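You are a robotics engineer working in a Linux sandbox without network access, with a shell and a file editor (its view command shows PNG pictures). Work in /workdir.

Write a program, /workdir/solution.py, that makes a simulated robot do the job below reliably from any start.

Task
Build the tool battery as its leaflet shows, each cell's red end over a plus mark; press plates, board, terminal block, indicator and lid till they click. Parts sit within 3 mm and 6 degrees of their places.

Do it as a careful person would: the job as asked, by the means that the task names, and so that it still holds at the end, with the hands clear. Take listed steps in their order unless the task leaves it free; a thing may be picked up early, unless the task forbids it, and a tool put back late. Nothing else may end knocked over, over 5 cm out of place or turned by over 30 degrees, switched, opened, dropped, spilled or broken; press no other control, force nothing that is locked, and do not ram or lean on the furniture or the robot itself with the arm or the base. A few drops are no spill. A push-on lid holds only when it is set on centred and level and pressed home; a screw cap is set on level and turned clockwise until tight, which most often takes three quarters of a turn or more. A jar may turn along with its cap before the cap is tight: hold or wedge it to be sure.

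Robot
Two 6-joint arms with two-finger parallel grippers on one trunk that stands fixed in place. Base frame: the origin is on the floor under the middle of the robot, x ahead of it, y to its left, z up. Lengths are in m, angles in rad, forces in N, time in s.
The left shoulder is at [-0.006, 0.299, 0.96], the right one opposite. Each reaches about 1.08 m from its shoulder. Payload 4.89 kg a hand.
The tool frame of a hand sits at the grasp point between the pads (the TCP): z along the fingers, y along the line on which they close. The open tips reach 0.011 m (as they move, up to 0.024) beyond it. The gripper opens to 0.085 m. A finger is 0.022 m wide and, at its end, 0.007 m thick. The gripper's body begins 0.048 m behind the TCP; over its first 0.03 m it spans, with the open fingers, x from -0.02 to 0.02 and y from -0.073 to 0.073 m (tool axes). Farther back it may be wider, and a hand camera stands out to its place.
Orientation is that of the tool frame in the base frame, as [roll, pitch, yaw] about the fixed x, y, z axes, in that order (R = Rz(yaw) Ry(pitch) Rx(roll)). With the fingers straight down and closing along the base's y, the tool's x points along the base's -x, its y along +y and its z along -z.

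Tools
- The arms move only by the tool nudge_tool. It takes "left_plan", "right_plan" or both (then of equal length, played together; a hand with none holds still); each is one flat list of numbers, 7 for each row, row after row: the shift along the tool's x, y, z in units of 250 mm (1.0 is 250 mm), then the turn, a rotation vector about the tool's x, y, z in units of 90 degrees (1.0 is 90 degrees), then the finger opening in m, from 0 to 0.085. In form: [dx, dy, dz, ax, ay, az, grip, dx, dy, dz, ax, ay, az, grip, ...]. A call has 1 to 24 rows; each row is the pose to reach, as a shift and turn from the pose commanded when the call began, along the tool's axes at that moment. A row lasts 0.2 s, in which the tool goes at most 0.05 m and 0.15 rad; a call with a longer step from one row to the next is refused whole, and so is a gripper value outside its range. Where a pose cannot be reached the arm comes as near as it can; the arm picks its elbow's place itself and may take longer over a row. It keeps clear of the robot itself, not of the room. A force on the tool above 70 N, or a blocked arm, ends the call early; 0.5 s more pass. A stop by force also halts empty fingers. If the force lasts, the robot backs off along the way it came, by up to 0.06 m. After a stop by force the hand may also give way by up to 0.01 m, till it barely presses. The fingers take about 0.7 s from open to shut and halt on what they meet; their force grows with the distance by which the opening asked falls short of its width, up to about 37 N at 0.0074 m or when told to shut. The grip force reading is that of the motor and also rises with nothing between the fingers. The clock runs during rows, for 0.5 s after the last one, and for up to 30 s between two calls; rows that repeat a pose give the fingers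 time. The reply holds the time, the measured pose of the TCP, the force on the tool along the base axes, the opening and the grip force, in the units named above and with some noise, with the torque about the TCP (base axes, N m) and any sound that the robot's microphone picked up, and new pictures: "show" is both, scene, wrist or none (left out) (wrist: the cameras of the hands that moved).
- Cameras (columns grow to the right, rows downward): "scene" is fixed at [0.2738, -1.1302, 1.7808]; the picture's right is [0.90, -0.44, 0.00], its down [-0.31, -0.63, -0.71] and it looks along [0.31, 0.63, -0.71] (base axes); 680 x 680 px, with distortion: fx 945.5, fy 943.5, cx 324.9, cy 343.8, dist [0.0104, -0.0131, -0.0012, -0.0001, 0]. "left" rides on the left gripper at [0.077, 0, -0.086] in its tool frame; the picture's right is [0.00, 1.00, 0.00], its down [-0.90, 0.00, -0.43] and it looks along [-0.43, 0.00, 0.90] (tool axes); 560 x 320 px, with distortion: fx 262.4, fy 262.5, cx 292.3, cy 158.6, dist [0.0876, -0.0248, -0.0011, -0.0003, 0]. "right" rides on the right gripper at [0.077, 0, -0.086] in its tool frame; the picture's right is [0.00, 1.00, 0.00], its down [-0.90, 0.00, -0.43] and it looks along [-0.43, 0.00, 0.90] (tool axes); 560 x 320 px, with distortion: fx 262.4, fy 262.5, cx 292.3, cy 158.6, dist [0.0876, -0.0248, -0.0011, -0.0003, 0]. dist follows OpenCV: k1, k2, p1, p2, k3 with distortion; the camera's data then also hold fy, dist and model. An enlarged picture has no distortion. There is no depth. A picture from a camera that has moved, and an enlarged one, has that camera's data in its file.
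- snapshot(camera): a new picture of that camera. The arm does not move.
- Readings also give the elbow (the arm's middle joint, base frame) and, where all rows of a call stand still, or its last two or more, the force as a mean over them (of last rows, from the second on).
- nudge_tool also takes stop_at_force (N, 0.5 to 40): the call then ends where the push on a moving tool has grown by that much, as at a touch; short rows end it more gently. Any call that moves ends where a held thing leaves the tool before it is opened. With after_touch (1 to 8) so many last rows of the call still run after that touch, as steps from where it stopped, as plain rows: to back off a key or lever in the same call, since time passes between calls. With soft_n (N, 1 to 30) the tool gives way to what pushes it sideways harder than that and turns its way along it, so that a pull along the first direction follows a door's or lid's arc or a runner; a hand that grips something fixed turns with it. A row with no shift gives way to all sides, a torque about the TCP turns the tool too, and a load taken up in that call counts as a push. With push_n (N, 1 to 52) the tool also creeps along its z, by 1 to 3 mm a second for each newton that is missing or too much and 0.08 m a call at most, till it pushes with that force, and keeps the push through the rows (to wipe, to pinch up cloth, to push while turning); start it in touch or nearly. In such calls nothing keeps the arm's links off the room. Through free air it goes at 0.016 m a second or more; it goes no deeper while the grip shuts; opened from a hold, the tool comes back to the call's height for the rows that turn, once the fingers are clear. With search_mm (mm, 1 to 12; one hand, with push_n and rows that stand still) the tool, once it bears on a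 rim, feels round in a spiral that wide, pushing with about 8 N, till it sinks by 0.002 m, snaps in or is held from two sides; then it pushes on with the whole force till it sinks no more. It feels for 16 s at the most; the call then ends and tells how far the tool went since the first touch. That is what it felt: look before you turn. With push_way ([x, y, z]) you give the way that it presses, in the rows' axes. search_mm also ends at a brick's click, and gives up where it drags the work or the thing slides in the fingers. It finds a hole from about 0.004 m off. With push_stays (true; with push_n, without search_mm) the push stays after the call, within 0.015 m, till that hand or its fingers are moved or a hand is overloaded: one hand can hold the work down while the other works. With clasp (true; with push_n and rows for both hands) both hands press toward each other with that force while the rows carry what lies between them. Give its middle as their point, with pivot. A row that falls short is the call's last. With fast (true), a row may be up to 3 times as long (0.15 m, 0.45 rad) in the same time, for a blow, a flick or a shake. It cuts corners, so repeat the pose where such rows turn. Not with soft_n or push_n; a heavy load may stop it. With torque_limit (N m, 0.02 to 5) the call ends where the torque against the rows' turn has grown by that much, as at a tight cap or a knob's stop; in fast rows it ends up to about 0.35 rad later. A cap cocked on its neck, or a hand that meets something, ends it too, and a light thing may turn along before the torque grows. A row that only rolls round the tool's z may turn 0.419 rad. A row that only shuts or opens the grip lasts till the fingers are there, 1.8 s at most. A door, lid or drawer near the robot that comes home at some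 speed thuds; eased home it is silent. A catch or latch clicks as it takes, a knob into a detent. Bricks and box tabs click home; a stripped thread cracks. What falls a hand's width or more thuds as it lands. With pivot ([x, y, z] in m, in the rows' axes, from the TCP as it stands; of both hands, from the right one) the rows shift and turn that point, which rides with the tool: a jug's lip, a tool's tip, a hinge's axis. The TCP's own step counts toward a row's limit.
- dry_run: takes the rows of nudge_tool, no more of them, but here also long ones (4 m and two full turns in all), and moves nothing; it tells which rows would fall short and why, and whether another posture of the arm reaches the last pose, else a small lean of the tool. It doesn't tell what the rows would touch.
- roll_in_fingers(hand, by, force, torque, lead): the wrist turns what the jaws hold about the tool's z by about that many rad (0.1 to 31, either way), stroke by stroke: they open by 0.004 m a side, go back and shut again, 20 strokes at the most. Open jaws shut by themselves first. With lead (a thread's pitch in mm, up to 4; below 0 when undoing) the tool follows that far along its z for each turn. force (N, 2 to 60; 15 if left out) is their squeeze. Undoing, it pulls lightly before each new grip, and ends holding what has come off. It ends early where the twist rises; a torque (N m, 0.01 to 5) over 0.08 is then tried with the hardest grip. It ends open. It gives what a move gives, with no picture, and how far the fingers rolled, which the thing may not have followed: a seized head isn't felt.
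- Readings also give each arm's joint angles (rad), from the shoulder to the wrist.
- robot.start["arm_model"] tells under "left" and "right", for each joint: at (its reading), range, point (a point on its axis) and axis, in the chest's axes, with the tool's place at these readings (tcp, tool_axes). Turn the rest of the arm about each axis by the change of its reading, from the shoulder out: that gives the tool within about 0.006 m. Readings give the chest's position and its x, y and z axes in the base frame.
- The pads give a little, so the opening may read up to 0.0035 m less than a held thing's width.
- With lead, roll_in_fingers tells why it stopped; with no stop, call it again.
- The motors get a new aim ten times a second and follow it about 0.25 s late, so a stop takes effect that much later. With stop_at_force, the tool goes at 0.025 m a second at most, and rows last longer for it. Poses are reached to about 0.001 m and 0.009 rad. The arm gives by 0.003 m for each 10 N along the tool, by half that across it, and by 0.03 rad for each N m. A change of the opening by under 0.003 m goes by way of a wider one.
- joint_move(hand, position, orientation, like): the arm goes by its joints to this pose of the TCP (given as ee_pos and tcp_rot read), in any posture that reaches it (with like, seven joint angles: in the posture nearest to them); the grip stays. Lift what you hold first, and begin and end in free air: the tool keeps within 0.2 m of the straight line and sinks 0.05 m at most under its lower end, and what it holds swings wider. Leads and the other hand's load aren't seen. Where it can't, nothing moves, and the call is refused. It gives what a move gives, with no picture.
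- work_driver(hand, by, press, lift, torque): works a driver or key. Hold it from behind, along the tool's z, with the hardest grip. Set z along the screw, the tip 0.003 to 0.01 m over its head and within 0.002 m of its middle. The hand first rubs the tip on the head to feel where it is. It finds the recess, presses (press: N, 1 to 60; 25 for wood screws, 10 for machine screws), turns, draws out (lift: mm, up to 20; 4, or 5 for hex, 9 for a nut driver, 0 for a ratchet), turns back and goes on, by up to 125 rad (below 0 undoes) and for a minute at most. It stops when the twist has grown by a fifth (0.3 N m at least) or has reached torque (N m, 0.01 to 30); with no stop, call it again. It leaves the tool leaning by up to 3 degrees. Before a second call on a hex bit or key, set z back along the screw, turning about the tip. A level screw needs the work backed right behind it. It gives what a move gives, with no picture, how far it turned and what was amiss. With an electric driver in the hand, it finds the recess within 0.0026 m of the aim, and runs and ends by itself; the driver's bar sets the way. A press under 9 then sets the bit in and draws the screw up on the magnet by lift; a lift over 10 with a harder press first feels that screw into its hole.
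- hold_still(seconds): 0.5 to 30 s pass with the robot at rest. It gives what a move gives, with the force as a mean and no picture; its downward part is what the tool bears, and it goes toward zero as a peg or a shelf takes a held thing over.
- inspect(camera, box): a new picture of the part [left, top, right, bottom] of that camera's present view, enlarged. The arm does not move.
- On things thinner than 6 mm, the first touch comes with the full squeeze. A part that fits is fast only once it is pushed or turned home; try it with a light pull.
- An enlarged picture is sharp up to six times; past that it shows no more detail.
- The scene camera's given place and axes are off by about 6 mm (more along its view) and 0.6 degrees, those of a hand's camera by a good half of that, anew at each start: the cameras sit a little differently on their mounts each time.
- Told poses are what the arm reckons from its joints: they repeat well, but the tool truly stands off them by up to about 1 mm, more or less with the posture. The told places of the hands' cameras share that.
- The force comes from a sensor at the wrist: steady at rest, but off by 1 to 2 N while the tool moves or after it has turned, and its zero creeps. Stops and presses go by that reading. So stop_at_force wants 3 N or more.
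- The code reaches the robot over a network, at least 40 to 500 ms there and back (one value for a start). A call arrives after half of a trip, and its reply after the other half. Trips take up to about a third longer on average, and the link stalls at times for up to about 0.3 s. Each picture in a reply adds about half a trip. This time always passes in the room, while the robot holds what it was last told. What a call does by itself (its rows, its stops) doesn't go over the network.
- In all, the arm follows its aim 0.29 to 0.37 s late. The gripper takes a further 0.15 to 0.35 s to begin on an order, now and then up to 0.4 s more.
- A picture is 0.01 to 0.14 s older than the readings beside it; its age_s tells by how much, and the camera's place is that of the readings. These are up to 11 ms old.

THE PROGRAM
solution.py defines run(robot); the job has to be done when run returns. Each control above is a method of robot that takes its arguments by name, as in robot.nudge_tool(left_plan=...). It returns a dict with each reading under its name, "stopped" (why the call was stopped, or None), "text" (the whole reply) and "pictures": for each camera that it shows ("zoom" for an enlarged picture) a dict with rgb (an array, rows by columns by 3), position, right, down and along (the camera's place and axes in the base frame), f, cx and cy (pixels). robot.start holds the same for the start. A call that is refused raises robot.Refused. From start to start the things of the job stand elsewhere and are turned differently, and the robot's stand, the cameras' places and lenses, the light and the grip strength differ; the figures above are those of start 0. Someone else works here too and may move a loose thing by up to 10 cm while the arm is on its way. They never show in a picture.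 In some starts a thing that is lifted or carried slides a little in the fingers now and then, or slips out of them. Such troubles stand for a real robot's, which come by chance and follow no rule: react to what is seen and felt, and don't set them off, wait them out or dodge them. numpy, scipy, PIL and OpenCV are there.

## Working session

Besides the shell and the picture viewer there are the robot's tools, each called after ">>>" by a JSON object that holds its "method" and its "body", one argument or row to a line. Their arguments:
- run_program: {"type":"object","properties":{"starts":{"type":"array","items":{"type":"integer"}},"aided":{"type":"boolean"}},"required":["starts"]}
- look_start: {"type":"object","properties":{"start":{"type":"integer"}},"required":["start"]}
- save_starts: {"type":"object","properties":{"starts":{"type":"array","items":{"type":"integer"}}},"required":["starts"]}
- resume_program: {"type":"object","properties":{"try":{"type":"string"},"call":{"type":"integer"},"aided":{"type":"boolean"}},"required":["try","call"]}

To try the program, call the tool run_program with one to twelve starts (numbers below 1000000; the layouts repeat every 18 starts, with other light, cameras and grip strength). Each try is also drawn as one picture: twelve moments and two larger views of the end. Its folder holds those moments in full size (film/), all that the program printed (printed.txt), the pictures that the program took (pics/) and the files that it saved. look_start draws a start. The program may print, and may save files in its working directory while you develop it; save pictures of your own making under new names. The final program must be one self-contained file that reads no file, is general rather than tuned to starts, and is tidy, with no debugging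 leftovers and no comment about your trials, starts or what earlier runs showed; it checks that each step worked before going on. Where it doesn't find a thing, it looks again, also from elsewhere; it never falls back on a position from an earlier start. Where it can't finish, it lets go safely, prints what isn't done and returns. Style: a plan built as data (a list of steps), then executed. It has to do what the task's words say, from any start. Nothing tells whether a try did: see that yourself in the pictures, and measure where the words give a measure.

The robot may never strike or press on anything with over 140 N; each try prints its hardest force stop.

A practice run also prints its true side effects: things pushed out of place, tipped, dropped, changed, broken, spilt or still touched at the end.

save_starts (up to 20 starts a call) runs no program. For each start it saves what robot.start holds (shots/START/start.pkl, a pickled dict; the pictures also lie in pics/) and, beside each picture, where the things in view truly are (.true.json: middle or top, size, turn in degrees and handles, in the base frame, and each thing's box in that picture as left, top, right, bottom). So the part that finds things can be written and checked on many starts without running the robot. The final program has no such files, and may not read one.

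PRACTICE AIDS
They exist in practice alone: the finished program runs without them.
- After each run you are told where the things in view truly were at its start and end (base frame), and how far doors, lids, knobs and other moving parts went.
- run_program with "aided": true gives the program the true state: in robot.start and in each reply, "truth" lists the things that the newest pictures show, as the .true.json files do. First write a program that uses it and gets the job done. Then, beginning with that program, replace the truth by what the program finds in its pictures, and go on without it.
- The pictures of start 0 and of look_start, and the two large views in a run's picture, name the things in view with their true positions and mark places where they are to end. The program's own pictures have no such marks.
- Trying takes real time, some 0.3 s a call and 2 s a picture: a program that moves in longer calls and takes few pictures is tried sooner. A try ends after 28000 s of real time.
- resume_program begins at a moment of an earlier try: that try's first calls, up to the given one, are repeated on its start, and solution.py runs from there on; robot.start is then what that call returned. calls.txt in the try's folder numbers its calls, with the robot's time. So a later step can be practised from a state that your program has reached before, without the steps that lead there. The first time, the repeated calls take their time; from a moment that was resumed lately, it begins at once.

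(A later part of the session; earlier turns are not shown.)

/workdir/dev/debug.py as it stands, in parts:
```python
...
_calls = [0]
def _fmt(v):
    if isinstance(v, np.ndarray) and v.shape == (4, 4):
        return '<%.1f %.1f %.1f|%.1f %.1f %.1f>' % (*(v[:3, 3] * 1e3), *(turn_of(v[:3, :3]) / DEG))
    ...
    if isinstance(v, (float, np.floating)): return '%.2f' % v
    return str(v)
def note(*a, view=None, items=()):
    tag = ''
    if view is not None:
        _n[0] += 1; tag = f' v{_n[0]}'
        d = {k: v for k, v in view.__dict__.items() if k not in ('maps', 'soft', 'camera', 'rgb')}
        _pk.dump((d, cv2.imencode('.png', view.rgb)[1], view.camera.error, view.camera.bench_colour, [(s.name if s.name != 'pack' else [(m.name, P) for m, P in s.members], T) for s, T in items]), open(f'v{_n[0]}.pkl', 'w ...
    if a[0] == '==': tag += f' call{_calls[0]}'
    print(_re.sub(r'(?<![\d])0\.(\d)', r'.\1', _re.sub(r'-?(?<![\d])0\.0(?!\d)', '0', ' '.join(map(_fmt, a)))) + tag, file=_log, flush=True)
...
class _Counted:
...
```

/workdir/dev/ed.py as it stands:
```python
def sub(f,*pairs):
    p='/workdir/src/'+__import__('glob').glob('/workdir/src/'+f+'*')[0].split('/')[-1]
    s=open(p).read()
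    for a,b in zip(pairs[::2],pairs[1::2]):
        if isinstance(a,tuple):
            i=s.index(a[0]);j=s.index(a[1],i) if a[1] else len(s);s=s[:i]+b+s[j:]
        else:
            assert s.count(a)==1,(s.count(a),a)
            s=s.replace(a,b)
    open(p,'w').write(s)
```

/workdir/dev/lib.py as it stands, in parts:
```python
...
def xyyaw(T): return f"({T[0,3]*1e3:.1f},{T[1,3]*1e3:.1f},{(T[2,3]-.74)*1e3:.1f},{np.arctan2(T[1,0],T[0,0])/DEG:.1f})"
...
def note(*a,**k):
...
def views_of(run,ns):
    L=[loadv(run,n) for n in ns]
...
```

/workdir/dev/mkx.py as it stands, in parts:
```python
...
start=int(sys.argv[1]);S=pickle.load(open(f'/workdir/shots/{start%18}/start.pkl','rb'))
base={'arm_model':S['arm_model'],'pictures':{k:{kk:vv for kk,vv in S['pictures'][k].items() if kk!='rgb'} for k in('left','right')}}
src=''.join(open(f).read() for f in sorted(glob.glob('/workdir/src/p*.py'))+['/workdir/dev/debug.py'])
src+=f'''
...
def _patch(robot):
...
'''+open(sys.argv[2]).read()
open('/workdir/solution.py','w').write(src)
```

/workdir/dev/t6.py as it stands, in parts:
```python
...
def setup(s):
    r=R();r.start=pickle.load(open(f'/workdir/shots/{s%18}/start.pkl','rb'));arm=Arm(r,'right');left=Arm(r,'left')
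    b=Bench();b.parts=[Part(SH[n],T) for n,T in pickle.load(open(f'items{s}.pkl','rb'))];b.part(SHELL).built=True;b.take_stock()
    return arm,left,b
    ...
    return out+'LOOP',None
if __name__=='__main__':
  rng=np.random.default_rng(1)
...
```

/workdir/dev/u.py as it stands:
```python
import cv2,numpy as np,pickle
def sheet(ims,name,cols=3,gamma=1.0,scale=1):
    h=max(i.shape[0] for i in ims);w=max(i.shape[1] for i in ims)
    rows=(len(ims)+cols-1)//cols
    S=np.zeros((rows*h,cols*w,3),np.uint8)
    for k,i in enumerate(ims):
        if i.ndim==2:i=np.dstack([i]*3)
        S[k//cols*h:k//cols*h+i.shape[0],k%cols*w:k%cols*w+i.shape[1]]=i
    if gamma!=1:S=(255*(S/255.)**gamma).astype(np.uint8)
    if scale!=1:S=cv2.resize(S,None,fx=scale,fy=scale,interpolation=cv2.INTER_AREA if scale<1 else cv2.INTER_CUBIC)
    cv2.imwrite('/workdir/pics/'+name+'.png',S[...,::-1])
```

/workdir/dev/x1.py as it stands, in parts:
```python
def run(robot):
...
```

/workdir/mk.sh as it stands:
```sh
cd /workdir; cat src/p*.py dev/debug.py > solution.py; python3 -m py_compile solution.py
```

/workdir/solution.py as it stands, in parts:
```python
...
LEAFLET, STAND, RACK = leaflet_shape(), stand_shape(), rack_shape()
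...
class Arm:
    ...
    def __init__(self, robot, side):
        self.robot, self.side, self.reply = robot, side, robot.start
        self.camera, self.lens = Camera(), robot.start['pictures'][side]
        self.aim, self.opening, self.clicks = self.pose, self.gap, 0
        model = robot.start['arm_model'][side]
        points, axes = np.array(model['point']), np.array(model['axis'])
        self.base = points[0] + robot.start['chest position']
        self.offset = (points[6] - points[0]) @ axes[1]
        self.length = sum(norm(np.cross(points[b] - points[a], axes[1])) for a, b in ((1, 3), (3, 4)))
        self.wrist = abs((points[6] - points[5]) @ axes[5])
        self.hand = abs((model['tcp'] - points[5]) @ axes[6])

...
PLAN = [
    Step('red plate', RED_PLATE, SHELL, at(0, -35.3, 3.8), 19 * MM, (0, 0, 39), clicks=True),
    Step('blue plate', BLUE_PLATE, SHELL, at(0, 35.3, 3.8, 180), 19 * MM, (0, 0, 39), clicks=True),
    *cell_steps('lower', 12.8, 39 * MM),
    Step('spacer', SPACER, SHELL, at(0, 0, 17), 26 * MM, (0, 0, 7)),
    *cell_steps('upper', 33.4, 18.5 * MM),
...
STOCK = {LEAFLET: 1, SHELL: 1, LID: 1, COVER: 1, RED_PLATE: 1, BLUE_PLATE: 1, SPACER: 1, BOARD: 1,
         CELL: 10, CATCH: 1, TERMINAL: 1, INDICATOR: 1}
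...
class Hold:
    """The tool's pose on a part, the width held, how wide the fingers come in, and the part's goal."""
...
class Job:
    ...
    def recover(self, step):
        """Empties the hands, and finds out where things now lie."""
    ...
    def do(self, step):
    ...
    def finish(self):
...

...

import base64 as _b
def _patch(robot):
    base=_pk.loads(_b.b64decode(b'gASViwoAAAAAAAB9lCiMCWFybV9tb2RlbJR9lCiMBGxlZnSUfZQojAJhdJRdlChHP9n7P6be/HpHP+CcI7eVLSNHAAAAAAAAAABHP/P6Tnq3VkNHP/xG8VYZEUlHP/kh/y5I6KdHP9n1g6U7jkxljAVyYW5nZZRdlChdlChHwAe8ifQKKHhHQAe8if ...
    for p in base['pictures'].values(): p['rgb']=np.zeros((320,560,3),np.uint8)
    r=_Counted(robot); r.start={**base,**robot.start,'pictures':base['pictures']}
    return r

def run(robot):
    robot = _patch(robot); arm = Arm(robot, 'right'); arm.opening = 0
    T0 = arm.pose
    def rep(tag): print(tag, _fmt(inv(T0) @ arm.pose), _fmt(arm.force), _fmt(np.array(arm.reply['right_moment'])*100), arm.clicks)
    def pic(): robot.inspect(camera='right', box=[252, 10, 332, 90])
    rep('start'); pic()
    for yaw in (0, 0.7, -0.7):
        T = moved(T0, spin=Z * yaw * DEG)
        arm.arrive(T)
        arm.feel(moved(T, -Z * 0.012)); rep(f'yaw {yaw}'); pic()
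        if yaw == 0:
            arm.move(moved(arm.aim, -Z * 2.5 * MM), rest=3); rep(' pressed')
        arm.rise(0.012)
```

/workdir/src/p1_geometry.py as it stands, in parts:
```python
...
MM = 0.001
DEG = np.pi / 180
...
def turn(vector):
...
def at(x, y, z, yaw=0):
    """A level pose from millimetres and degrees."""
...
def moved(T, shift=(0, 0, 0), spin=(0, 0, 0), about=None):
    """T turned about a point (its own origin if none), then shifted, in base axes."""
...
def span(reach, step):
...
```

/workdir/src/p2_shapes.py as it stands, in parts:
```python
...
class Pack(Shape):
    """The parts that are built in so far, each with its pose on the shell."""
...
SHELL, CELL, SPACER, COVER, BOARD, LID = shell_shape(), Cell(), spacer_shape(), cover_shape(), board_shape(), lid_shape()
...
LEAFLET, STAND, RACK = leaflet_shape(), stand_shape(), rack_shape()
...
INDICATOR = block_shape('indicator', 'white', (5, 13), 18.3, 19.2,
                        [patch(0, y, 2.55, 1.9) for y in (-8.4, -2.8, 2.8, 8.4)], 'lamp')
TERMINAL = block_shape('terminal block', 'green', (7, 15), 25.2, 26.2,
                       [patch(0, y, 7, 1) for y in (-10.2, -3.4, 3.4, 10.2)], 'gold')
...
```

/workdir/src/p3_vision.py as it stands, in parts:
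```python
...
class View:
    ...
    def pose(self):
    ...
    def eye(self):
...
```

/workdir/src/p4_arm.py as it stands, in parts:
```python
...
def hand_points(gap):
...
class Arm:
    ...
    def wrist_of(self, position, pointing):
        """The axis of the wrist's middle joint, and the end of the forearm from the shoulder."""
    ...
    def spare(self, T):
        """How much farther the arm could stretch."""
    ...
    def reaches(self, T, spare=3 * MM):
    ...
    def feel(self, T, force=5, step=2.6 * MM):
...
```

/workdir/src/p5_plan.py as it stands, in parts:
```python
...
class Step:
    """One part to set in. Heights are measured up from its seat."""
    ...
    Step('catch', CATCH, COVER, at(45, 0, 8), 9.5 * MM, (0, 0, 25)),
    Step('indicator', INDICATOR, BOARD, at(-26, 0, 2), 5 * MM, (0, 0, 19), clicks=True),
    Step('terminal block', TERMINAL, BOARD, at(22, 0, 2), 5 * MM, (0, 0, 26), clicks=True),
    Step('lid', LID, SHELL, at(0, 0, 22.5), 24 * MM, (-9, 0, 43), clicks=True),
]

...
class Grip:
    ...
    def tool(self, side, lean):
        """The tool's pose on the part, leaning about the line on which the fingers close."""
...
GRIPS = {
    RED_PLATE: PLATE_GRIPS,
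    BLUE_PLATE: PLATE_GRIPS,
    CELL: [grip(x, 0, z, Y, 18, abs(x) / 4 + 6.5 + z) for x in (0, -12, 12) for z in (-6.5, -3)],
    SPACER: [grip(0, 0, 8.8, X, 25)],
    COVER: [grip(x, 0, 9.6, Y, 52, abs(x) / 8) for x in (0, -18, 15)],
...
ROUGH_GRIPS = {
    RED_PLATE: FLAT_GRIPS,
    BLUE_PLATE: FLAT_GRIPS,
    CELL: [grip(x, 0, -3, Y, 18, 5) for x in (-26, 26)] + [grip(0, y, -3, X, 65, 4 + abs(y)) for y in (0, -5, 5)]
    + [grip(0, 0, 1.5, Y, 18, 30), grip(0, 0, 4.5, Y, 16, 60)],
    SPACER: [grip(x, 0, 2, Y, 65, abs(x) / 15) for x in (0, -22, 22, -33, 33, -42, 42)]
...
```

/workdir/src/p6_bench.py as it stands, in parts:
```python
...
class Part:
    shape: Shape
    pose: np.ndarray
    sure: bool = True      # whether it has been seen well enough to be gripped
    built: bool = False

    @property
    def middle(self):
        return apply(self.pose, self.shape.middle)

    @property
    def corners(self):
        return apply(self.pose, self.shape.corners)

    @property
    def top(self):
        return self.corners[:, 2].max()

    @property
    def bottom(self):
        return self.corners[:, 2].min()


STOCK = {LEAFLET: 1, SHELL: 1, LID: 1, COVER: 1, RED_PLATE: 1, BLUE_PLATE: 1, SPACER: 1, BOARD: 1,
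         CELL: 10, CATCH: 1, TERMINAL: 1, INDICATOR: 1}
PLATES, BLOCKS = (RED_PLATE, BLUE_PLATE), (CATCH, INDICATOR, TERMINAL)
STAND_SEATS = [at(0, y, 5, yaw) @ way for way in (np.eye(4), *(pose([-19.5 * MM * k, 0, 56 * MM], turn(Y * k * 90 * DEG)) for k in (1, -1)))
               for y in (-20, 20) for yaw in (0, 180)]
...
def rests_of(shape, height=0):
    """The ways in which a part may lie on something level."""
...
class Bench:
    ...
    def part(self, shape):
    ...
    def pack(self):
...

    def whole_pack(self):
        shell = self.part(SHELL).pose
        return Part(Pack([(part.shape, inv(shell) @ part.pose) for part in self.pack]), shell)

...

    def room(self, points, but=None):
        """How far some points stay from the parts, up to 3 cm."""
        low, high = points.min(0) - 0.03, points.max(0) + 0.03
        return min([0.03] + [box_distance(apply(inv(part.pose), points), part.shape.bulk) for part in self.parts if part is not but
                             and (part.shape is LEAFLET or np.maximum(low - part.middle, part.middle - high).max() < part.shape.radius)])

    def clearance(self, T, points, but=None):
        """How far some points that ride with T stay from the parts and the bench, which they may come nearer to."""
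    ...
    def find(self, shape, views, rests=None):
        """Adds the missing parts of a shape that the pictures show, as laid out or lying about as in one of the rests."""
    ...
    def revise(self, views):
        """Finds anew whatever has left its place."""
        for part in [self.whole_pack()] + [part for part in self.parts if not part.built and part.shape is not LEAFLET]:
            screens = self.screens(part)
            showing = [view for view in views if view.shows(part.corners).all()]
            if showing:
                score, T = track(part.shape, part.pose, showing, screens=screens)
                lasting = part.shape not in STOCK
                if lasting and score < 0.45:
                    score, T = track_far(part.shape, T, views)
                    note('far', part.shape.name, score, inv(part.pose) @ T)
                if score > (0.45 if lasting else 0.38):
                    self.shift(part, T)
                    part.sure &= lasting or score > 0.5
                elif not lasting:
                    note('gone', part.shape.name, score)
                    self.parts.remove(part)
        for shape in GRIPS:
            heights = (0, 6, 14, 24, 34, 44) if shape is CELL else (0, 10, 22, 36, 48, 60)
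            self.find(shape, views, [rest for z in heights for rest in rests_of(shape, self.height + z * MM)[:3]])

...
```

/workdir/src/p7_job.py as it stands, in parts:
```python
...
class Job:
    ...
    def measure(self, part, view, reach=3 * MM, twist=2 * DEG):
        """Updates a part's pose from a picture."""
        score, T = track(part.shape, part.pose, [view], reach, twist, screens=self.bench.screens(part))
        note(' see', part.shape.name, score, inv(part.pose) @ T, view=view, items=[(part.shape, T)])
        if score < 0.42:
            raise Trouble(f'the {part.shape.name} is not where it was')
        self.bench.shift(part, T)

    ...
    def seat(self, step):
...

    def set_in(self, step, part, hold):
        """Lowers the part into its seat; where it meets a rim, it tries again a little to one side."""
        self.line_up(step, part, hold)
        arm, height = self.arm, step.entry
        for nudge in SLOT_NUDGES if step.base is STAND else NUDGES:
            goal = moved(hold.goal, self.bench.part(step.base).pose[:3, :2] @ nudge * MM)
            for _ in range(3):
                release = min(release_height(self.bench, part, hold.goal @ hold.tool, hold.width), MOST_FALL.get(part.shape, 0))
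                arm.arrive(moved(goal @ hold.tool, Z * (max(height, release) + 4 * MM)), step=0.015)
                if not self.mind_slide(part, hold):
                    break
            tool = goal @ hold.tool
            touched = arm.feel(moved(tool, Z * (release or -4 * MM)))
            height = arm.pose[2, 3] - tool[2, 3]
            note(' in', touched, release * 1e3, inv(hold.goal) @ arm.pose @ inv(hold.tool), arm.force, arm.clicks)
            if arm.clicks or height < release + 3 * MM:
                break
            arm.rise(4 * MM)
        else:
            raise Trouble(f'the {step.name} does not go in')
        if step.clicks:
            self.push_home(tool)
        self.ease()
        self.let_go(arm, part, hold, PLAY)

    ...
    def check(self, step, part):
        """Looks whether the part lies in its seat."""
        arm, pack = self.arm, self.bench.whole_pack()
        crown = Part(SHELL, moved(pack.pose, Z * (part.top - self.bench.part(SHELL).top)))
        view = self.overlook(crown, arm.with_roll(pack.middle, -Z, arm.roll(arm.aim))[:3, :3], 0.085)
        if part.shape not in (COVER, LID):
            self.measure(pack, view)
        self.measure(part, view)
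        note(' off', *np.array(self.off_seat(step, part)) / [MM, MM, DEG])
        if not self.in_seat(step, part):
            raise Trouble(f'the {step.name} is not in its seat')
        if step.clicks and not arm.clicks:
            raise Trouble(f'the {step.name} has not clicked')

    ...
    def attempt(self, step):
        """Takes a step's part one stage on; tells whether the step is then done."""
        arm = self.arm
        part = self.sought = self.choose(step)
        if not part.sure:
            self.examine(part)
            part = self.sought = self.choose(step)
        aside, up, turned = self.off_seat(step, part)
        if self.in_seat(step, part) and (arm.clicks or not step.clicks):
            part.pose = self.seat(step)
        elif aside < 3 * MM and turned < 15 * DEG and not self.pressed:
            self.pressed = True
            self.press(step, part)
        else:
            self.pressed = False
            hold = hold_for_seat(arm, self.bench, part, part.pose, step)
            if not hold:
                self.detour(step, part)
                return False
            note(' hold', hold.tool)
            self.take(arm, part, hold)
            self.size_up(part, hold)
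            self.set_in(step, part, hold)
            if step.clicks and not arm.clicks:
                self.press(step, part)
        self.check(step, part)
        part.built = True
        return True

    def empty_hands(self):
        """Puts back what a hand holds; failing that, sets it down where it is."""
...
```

```bash
cd /workdir/dev; cat t6.py; python3 - <<'E'
from ed import sub
sub('p5',"""    Step('indicator', INDICATOR, BOARD, at(-26, 0, 2), 5 * MM, (0, 0, 19), clicks=True),
    Step('terminal block', TERMINAL, BOARD, at(22, 0, 2), 5 * MM, (0, 0, 26), clicks=True),
""","""    Step('terminal block', TERMINAL, BOARD, at(22, 0, 2), 5 * MM, (0, 0, 26), clicks=True),
    Step('indicator', INDICATOR, BOARD, at(-26, 0, 2), 5 * MM, (0, 0, 19), clicks=True),
""")
sub('p6',"""    built: bool = False
""","""    built: bool = False
    members: tuple = ()    # of the pack as a whole
""",
("    def whole_pack(self):","    def room("),'''    def whole_pack(self, *more):
        shell, members = self.part(SHELL).pose, (*self.pack, *more)
        return Part(Pack([(part.shape, inv(shell) @ part.pose) for part in members]), shell, members=members)

    def screens(self, but=None):
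        """What may hide a part from the camera."""
        return [(part.pose, part.shape.bulk) for part in self.parts if part.sure and (
            but is None or part not in (but, *but.members) and norm(part.middle - but.middle) < 0.15 + 2 * part.shape.radius)]

''',"""        return self.corners[:, 2].min()
""","""        return self.corners[:, 2].min()

    def shift(self, T):
        for member in self.members:
            member.pose = T @ inv(self.pose) @ member.pose
        self.pose = T
""","self.shift(part, T)","part.shift(T)")
sub('p7',"self.bench.shift(part, T)","part.shift(T)",
"""            touched = arm.feel(moved(tool, Z * (release or -4 * MM)))
            height = arm.pose[2, 3] - tool[2, 3]
            note(' in', touched, release * 1e3, inv(hold.goal) @ arm.pose @ inv(hold.tool), arm.force, arm.clicks)
""","""            height = self.sink(tool, release)
""",
"    def set_in(self",'''    def sink(self, tool, release):
        """Feels down toward a tool pose, past touches that give way; tells how far above it the hand ends."""
        arm, height = self.arm, np.inf
        for force in (5, 7, 7, 7):
            arm.feel(moved(tool, Z * (release or -4 * MM)), force)
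            before, height = height, arm.pose[2, 3] - tool[2, 3]
            note(' in', force, release * 1e3, moved(np.eye(4), (arm.pose - tool)[:3, 3]), arm.force, arm.clicks)
            if arm.clicks or height < release + 2 * MM or height > before - 0.7 * MM:
                break
        return height

    def set_in(self''',
"""        arm, pack = self.arm, self.bench.whole_pack()
        crown = Part(SHELL, moved(pack.pose, Z * (part.top - self.bench.part(SHELL).top)))
""","""        arm, pack = self.arm, self.bench.whole_pack(part)
        crown = Part(SHELL, moved(pack.pose, Z * (part.top - self.bench.part(SHELL).top)))
""",
"""        self.check(step, part)
        part.built = True
""","""        self.check(step, part)
        part.built = True
        if part.shape not in (COVER, BOARD):
            part.pose = self.seat(step)
""")
E
cat > t9.py <<'E'
from lib import *
class R: pass
def setup(run,ns):
    s=int(run.split('start')[1]);r=R();r.start=pickle.load(open(f'/workdir/shots/{s%18}/start.pkl','rb'));r.Refused=KeyError
    job=Job(r);V,items=views_of(run,ns);b=job.bench
    b.parts=[Part(s,T) for s,T in items];b.height=b.part(SHELL).pose[2,3];b.part(SHELL).built=True
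    c=np.vstack([p.corners for p in b.parts if p.shape is not LEAFLET]);b.extent=np.stack([c.min(0),c.max(0)])
    return job,b,V
if __name__=='__main__':
    job,b,V=setup('017_start54',[63,64,65]);p=b.part(SPACER);p.pose=at(1104.3,18.5,740,20.6)
    print(xyyaw(b.part(LEAFLET).pose), job.arm.length, job.arm.hand, job.arm.wrist)
    for arm in (job.arm,job.helper):
        for g in GRIPS[SPACER]+ROUGH_GRIPS[SPACER]:
            o=[]
            for side in (1,-1):
              for lean in span(88,4):
                T=p.pose@g.tool(side,lean*DEG)
                if arm.reaches(T): o.append((side,int(lean),round(arm.spare(T)*1e3),round(b.clearance(T,hand_points(g.width+.01),p)*1e3)))
            if o: print(arm.side,g.tips*1e3,o[:8])
    b.parts.remove(p);b.find(SPACER,V,rests_of(SPACER,b.height))
E
python3 t9.py
```

```text
from lib import *
import lib; lib.note=lambda *a,**k:None
class R: pass
def setup(s):
    r=R();r.start=pickle.load(open(f'/workdir/shots/{s%18}/start.pkl','rb'));arm=Arm(r,'right');left=Arm(r,'left')
    b=Bench();b.parts=[Part(SH[n],T) for n,T in pickle.load(open(f'items{s}.pkl','rb'))];b.part(SHELL).built=True;b.take_stock()
    return arm,left,b
def solve(arm,left,b,part,step):
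    out=''
    for k in range(6):
        t=time.time();h=hold_for_seat(arm,b,part,part.pose,step)
        if h: return out+'S%d/%d'%(angle((part.pose@h.tool)[:3,2],-Z)/DEG+.5,angle((h.goal@h.tool)[:3,2],-Z)/DEG+.5),h
        for a in (arm,left):
            h=hold_for_detour(a,arm,b,part,step)
            if h:break
        else: return out+'FAIL(%ds)'%(time.time()-t),None
        out+='%s%d(%ds)>'%(a.side[0],quarter_turns(part.shape,h.goal),time.time()-t);part.pose=h.goal
    return out+'LOOP',None
if __name__=='__main__':
  rng=np.random.default_rng(1)
  for s in map(int,sys.argv[1:]):
    arm,left,b=setup(s);line=f'{s}'
    for step in PLAN:
        part=next(p for p in b.parts if p.shape is step.shape and not p.built)
        if part.shape is not CELL:
            home=part.pose;o,h=solve(arm,left,b,part,step)
            if o!='S0/0':line+=f' {step.name[:5]}:{o}'
            if part.shape in PLATES+BLOCKS:
                line+=f' [{step.name[:3]}'
                for k in range(2):
                    part.pose=home;P=b.free_places(part,2 if part.shape in PLATES else 1)[:3000];part.pose=P[rng.integers(len(P))]
                    line+=' '+solve(arm,left,b,part,step)[0]
                line+=']'
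        part.pose=b.part(step.base).pose@step.seat;part.built=True
    print(line,flush=True)
(988.8,-263.2,5.0,-90.9) 0.8169764180633272 0.24201736999999998 0.09996068999999999
find spacer 0.80 (1104.5,18.7,0.0,20.5) 0.80 (1104.6,18.7,-0.0,20.3); 
```

```bash
cd /workdir; cat > dev/x1.py <<'E'

def run(robot):
    print([l for l in robot.start['text'].split('\n') if not l.startswith(('left','chest'))])
    robot = _patch(robot); arm = Arm(robot, 'right')
    T = at(1035.3, 61.7, 740, 16) @ at(.8,-.4,0,-.1) @ pose([-.0524, 0, .0209], turn(Y * 144 * DEG))
    print(_fmt(T), arm.spare(T), arm.spare(arm.pose), arm.base + arm.wrist_of(T[:3, 3], T[:3, 2])[1])
E
python3 dev/mkx.py 54 dev/x1.py
```

```text
(no output)
```

>>> {"method": "resume_program", "body": {
  "try": "017_start54",
  "call": 180
}}

```text
start 54: the program ran to its end; ended at 325 s after 0 calls; force stops 0; side effects: none; picture: runs/020_start54/film.png
truly, at the start (base frame, m): black pack shell middle [0.785, -0.179, 0.751], turned -92.0 degrees; teal cell middle [0.669, 0.066, 0.755], turned -97.0 degrees; teal cell middle [0.664, 0.03, 0.755], turned -97.0 degrees; teal cell middle [0.66, -0.006, 0.755], turned -97.0 degrees; teal cell middle [0.656, -0.042, 0.755], turned -97.0 degrees; teal cell middle [0.651, -0.077, 0.755], turned -97.0 degrees; teal cell middle [0.666, -0.422, 0.755], turned -99.0 degrees; teal cell middle [0.66, -0.457, 0.755], turned -99.0 degrees; teal cell middle [0.654, -0.493, 0.755], turned -99.0 degrees; teal cell middle [0.649, -0.528, 0.755], turned -99.0 degrees; teal cell middle [0.643, -0.564, 0.755], turned -99.0 degrees; ribbed cell spacer middle [1.035, 0.062, 0.748], turned -164.0 degrees; black cell cover middle [0.786, -0.502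, 0.749], turned -179.0 degrees; orange release catch middle [0.877, -0.19, 0.752], turned -125.0 degrees; red contact plate middle [0.826, -0.009, 0.765], turned -117.0 degrees; blue contact plate middle [0.862, -0.027, 0.765], turned -117.0 degrees
truly, at the end (base frame, m): black pack shell middle [0.785, -0.179, 0.751], turned -92.0 degrees; teal cell middle [0.669, 0.066, 0.755], turned -97.0 degrees; teal cell middle [0.664, 0.03, 0.755], turned -97.0 degrees; teal cell middle [0.784, -0.201, 0.753], turned 88.0 degrees; teal cell middle [0.786, -0.156, 0.753], turned 88.0 degrees; teal cell middle [0.788, -0.135, 0.753], turned -92.0 degrees; teal cell middle [0.785, -0.179, 0.753], turned -92.0 degrees; teal cell middle [0.784, -0.222, 0.753], turned -93.0 degrees; teal cell middle [0.654, -0.493, 0.755], turned -99.0 degrees; teal cell middle [0.649, -0.528, 0.755], turned -99.0 degrees; teal cell middle [0.643, -0.564, 0.755], turned -99.0 degrees; ribbed cell spacer middle [1.104, 0.018, 0.748], turned -159.0 degrees; black cell cover middle [0.786, -0.502, 0.749], turned -179.0 degrees; orange release catch middle [0.877, -0.19, 0.752], turned -125.0 degrees; red contact plate middle [0.75, -0.177, 0.764], turned -93.0 degrees; blue contact plate middle [0.821, -0.18, 0.764], turned -92.0 degrees
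['time: 324.5', 'right_ee_pos: [0.9852, 0.0502, 0.766]', 'right_tcp_rot: [-3.14, 0.63, -2.862]', 'right_ft_force: [-2.9, 4.0, 6.8]', 'right_mean force: [-2.2, 1.59, 5.07]', 'right_moment: [0.12, -0.01, 0.02]', 'right_finger_gap: 0.0', 'right_grip_force: 25.4', 'right_joint angles: [0.351, 1.51, 0.0, 0.274, 2.414, 1.614, 0.058]', 'right_elbow: [0.456, -0.2681, 0.9861]', "right joints allow a turn about the tool's z of: [2.967, -2.967]"]
<985.8 47.2 760.9|-19.9 142.8 6.5> 0.007749620670610913 0.007372136676656482 [ 0.81837778 -0.14539225  0.89805133]
```

```bash
cd /workdir; f() { awk "/^== $2/{p=1;print;next} /^==/{p=0} p" runs/$1/log.txt | grep -v -E '^hunt|^exam| hand ' | cut -c1-${3:-150}; }; f 017_start58 indicator; f 017_start65 'blue plate'; f 017_start63 indicator | head -5; f 017_start55 'lower cell 3' | sed -n 6,14p;  f 017_start55 'upper cell 1' | sed -n 6,18p; declare -f f > dev/f.sh
```

```text
== indicator 965.50 call442
find indicator .40 <843.9 71.4 745.0|-53.8 77.9 53.8> .32 <868.8 77.6 740.0|0 0 59.2>
find indicator .66 <656.5 -260.9 740.0|0 0 73.6> .67 <656.4 -261.5 742.1|0 -1.2 73.4>
settle indicator .71 <657.3 -260.5 740.0|0 0 74.6> .73 <657.3 -260.7 740.2|-.5 .7 74.5> .73 <657.3 -260.7 740.2|-.5 .7 74.5>
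 hold <0 0 30.8|0 180.0 0>
 see indicator .83 <.3 .3 0|0 0 -.3> v168
 gap 26.00 [-.6 .2 -.2] <-.1 -.2 .2|.3 .3 -.1>
 got .70 <.3 -.2 0|0 0 -.5> <.6 0 -.1|0 -1.4 .1> v169
TROUBLE indicator the held thing left the tool call479
 recover <818.6 -277.2 855.7|-19.7 178.7 .2> .00 stopped in row 13 (right hand): the held thing left the tool; the commanded pose is now the measured 
find indicator .67 <734.1 -270.0 740.0|0 0 44.4> .67 <734.5 -270.2 740.1|-1.3 -1.2 44.6>
settle indicator .67 <734.1 -269.6 740.0|0 0 44.7> .70 <734.2 -269.5 740.1|.4 -.4 44.9> .70 <734.2 -269.5 740.1|.4 -.4 44.8>
 hold <0 0 30.8|0 180.0 0>
 see indicator .80 <.5 -.4 0|0 0 0> v176
 gap 26.00 [-.4 -.2 .1] <.1 .1 .5|-.1 -.3 -.3>
 got .62 <-.1 -.1 0|0 0 0> <.4 0 .2|0 -1.5 0> v177
 see pack .72 <.4 -.1 0|0 0 -.1> v179
 in True .00 <.3 .2 .8|.1 0 .1> [.5 .2 .9] 1
 see pack .72 <-.1 .1 0|0 0 0> v181
 see indicator .75 <-.2 .1 0|0 0 -.2> v182
 off .10 .00 .19
== blue plate 184.40 call85
settle blue plate .69 <807.7 -93.6 745.1|0 0 77.2> .70 <807.5 -93.5 745.6|.4 .2 77.2> .70 <807.5 -93.5 745.6|.4 .2 77.1>
evidence 5.92
 hold <0 0 48.2|0 180.0 0>
 see blue plate .85 <-.1 .2 0|0 0 0> v20
 gap 3.90 [.4 .2 -.2] <-.1 .3 .1|.3 .1 0>
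 got .76 <-.1 .2 0|0 0 .1> <0 -.3 .5|-.3 -.3 -.1> v21
TROUBLE blue plate the held thing left the tool call101
 recover <806.0 -213.5 843.3|40.2 175.4 .3> .00 stopped in row 18 (right hand): the held thing left the tool; the commanded pose is now the measured o
find blue plate .66 <806.7 -174.8 740.1|0 0 7.6> .66 <806.6 -174.7 740.9|.3 -.1 7.6>
settle blue plate .63 <806.7 -174.4 740.1|0 0 7.8> .66 <806.8 -174.6 741.3|.4 -.1 7.6> .66 <806.8 -174.6 741.3|.4 -.1 7.6>
evidence 5.83
 hold <0 0 48.2|0 180.0 0>
 see blue plate .81 <2.4 -.6 0|0 0 -.1> v28
 gap 3.90 [.5 .9 0] <.1 .5 0|0 -.5 -.1>
 got .73 <-2.2 .1 0|0 0 .1> <-.5 -.3 .8|-.4 .5 0> v29
 see pack .65 <-.3 -1.0 0|0 0 -.1> v31
 in True .00 <.2 0 .4|-.1 -.2 -.2> [.5 1.3 1.3] 1
 see pack .67 <-.1 .1 0|0 0 -.1> v33
 see blue plate .63 <-.3 -.8 0|0 0 .4> v34
 off .76 .00 .47
== indicator 734.00 call388
TROUBLE indicator no indicator is in sight call388
find indicator .80 <618.9 -366.0 759.2|84.7 104.3 -39.6> .73 <618.8 -365.7 745.0|59.9 74.8 -59.9>
settle indicator .74 <621.2 -373.6 740.0|0 0 102.2> .74 <621.1 -373.5 739.9|.5 -.6 102.3> .72 <621.2 -373.6 759.2|140.2 -112.9 0>
 hold <0 0 30.8|180.0 0 0>
TROUBLE lower cell 3 the held thing left the tool call126
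 recover <721.6 -430.0 821.7|24.9 -178.1 .2> .00 stopped in row 8 (right hand): the held thing left the tool; the commanded pose is now the measured o
find cell .78 <671.6 -486.9 754.8|0 0 -160.4> .79 <671.5 -487.0 753.7|-.7 -.1 -160.5>
settle cell .79 <671.8 -487.1 754.8|0 0 -160.6> .81 <671.9 -487.1 755.1|-1.2 -.2 -160.4> .81 <671.9 -487.1 755.1|-1.2 -.2 -160.4>
 hold <12.0 0 17.7|180.0 0 0>
 see cell .83 <-.4 -.1 0|0 0 .1> v49
 gap 17.90 [0 .1 .4] <0 -.3 .3|-.2 .3 0>
 got .63 <-.3 0 0|0 0 0> <-.1 0 -.2|0 .1 0> v50
 see pack .59 <-.3 .9 0|0 0 0> v52
TROUBLE upper cell 1 the held thing left the tool call224
 recover <667.2 -82.5 800.1|9.2 179.5 -.5> .00 stopped in row 3 (right hand): the held thing left the tool; the commanded pose is now the measured one
find cell .81 <666.2 -82.2 754.8|0 0 174.2> .81 <666.3 -82.2 753.8|-.6 0 174.1>
settle cell .80 <666.4 -82.4 755.7|1.3 -.1 174.0> .80 <666.4 -82.4 755.7|1.3 -.1 174.0> .80 <666.4 -82.4 755.7|1.3 -.1 174.0>
 hold <0 0 17.7|180.0 0 0>
 see cell .86 <0 -.1 0|0 0 0> v85
 gap 17.90 [0 .1 .2] <-.2 -.2 -.3|-.3 -.1 .1>
 got .67 <-.1 .1 0|0 0 0> <-.6 0 -.9|0 .5 0> v86
 see pack .61 <.3 .2 0|0 0 -.1> v88
 in False 7.50 <-.2 -.4 7.9|0 0 0> [-.1 -.4 -.2] 0
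 see pack .70 <-.3 -.2 0|0 0 .1> v90
 see cell .83 <-.7 -.8 0|0 0 0> v91
 off 1.10 .00 .08
```

```bash
cd /workdir; cat >> dev/debug.py <<'E'

def _dump(job, step, troubled):
    b = job.bench
    def P(p): return (p.shape.name, p.pose, p.sure, p.built)
    ih = job.in_hand and (job.in_hand[0].side, job.in_hand[1].__dict__, job.in_hand[2])
    S = dict(step=step.name, troubled=troubled, parts=[P(p) for p in b.parts], phantoms=[P(p) for p in b.phantoms], height=b.height, extent=b.extent,
             sought=job.sought and (b.parts.index(job.sought) if job.sought in b.parts else P(job.sought)), in_hand=ih,
             arms=[dict(aim=a.aim, opening=a.opening, clicks=a.clicks, lens={k: v for k, v in a.lens.items() if k != 'rgb'}, cam=a.camera.__dict__) for a in (job.arm, job.helper)],
             model=job.arm.robot.start['arm_model'])
    _pk.dump(S, open(f'state{_calls[0]}.pkl', 'wb'))
_attempt, _recover = Job.attempt, Job.recover
Job.attempt = lambda s, step: (_dump(s, step, False), note(' try', f'call{_calls[0]}'), _attempt(s, step))[-1]
Job.recover = lambda s, step: (_dump(s, step, True), _recover(s, step))[-1]
E
cat > dev/mkr.py <<'E'
"""mkr.py RUN CALL [count] [addon]: solution.py that resumes from a dumped state"""
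import sys,pickle,glob,base64
run,call=sys.argv[1],int(sys.argv[2]);count=int(sys.argv[3]) if len(sys.argv)>3 else 1
blob=open(f'/workdir/runs/{run}/state{call}.pkl','rb').read()
src=''.join(open(f).read() for f in sorted(glob.glob('/workdir/src/p*.py'))+['/workdir/dev/debug.py'])
src+=f'''
import base64 as _b
def _restore(robot):
    S = _pk.loads(_b.b64decode({base64.b64encode(blob)!r}))
    SH = {{s.name: s for s in (*STOCK, STAND, RACK)}}
    r = _Counted(robot); _calls[0] = {call}
    r.start = {{**robot.start, 'arm_model': S['model'], 'pictures': {{k: {{**a['lens'], 'rgb': np.zeros((320, 560, 3))}} for k, a in zip(('right', 'left'), S['arms'])}}}}
    job = Job(r); b = job.bench
    for arm, a in zip((job.arm, job.helper), S['arms']):
        arm.aim, arm.opening, arm.clicks = a['aim'], a['opening'], a['clicks']; arm.camera.__dict__.update(a['cam'])
    def P(p): return Part(SH[p[0]], *p[1:])
    b.parts, b.phantoms, b.height, b.extent = [P(p) for p in S['parts']], [P(p) for p in S['phantoms']], S['height'], S['extent']
    job.sought = b.parts[S['sought']] if isinstance(S['sought'], int) else S['sought'] and P(S['sought'])
    if S['in_hand']: job.in_hand = (job.arm if S['in_hand'][0] == 'right' else job.helper, Hold(**S['in_hand'][1]), S['in_hand'][2])
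    return job, S
def run(robot):
    job, S = _restore(robot)
    k = [s.name for s in PLAN].index(S['step'])
    if S['troubled']: job.recover(PLAN[k])
    for step in PLAN[k:k + {count}]:
        note('==', step.name, job.arm.reply['time'])
        if not job.do(step): print('FAILED', step.name); break
    job.finish()
'''+''.join(open(f).read() for f in sys.argv[4:])
open('/workdir/solution.py','w').write(src)
E
cat > dev/drops.py <<'E'

import random as _rnd
_armed, _dropped = [None], set()
_carry, _do = Job.carry, Job.do
def _do2(s, step):
    s._step = step
    return _do(s, step)
def _carry2(s, arm, part, hold, T):
    if s._step.name not in _dropped:
        _dropped.add(s._step.name)
        if _rnd.random() < _DROP(s._step.name): _armed[0] = hold.width + 0.008
    return _carry(s, arm, part, hold, T)
Job.carry, Job.do = _carry2, _do2
def _nudge(s, **kw):
    key = 'right_plan' if 'right_plan' in kw else 'left_plan'
    rows = np.array(kw[key]).reshape(-1, 7)
    _calls[0] += 1
    if _armed[0] and len(rows) > 5:
        k = _rnd.randint(0, min(len(rows) - 2, 16))
        rows = rows[:k + 4]; rows[k:, 6] = min(_armed[0], .085); _armed[0] = None
        rows = np.vstack([rows] + [rows[-1:]] * 4); rows[-2:, 6] = 0
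        r = s._r.nudge_tool(**{**kw, key: rows.ravel().tolist()})
        return {**r, 'stopped': 'x: DEV DROP; y'}
    return s._r.nudge_tool(**kw)
_Counted.nudge_tool = _nudge
E
sh mk.sh; cat dev/drops.py >> solution.py; cat >> solution.py <<'E'
_DROP = lambda name: 1.0 if 'plate' in name else 0.6
del PLAN[7:]
MOST_TRIES = 8
E
python3 -m py_compile solution.py
```

```text
(no output)
```

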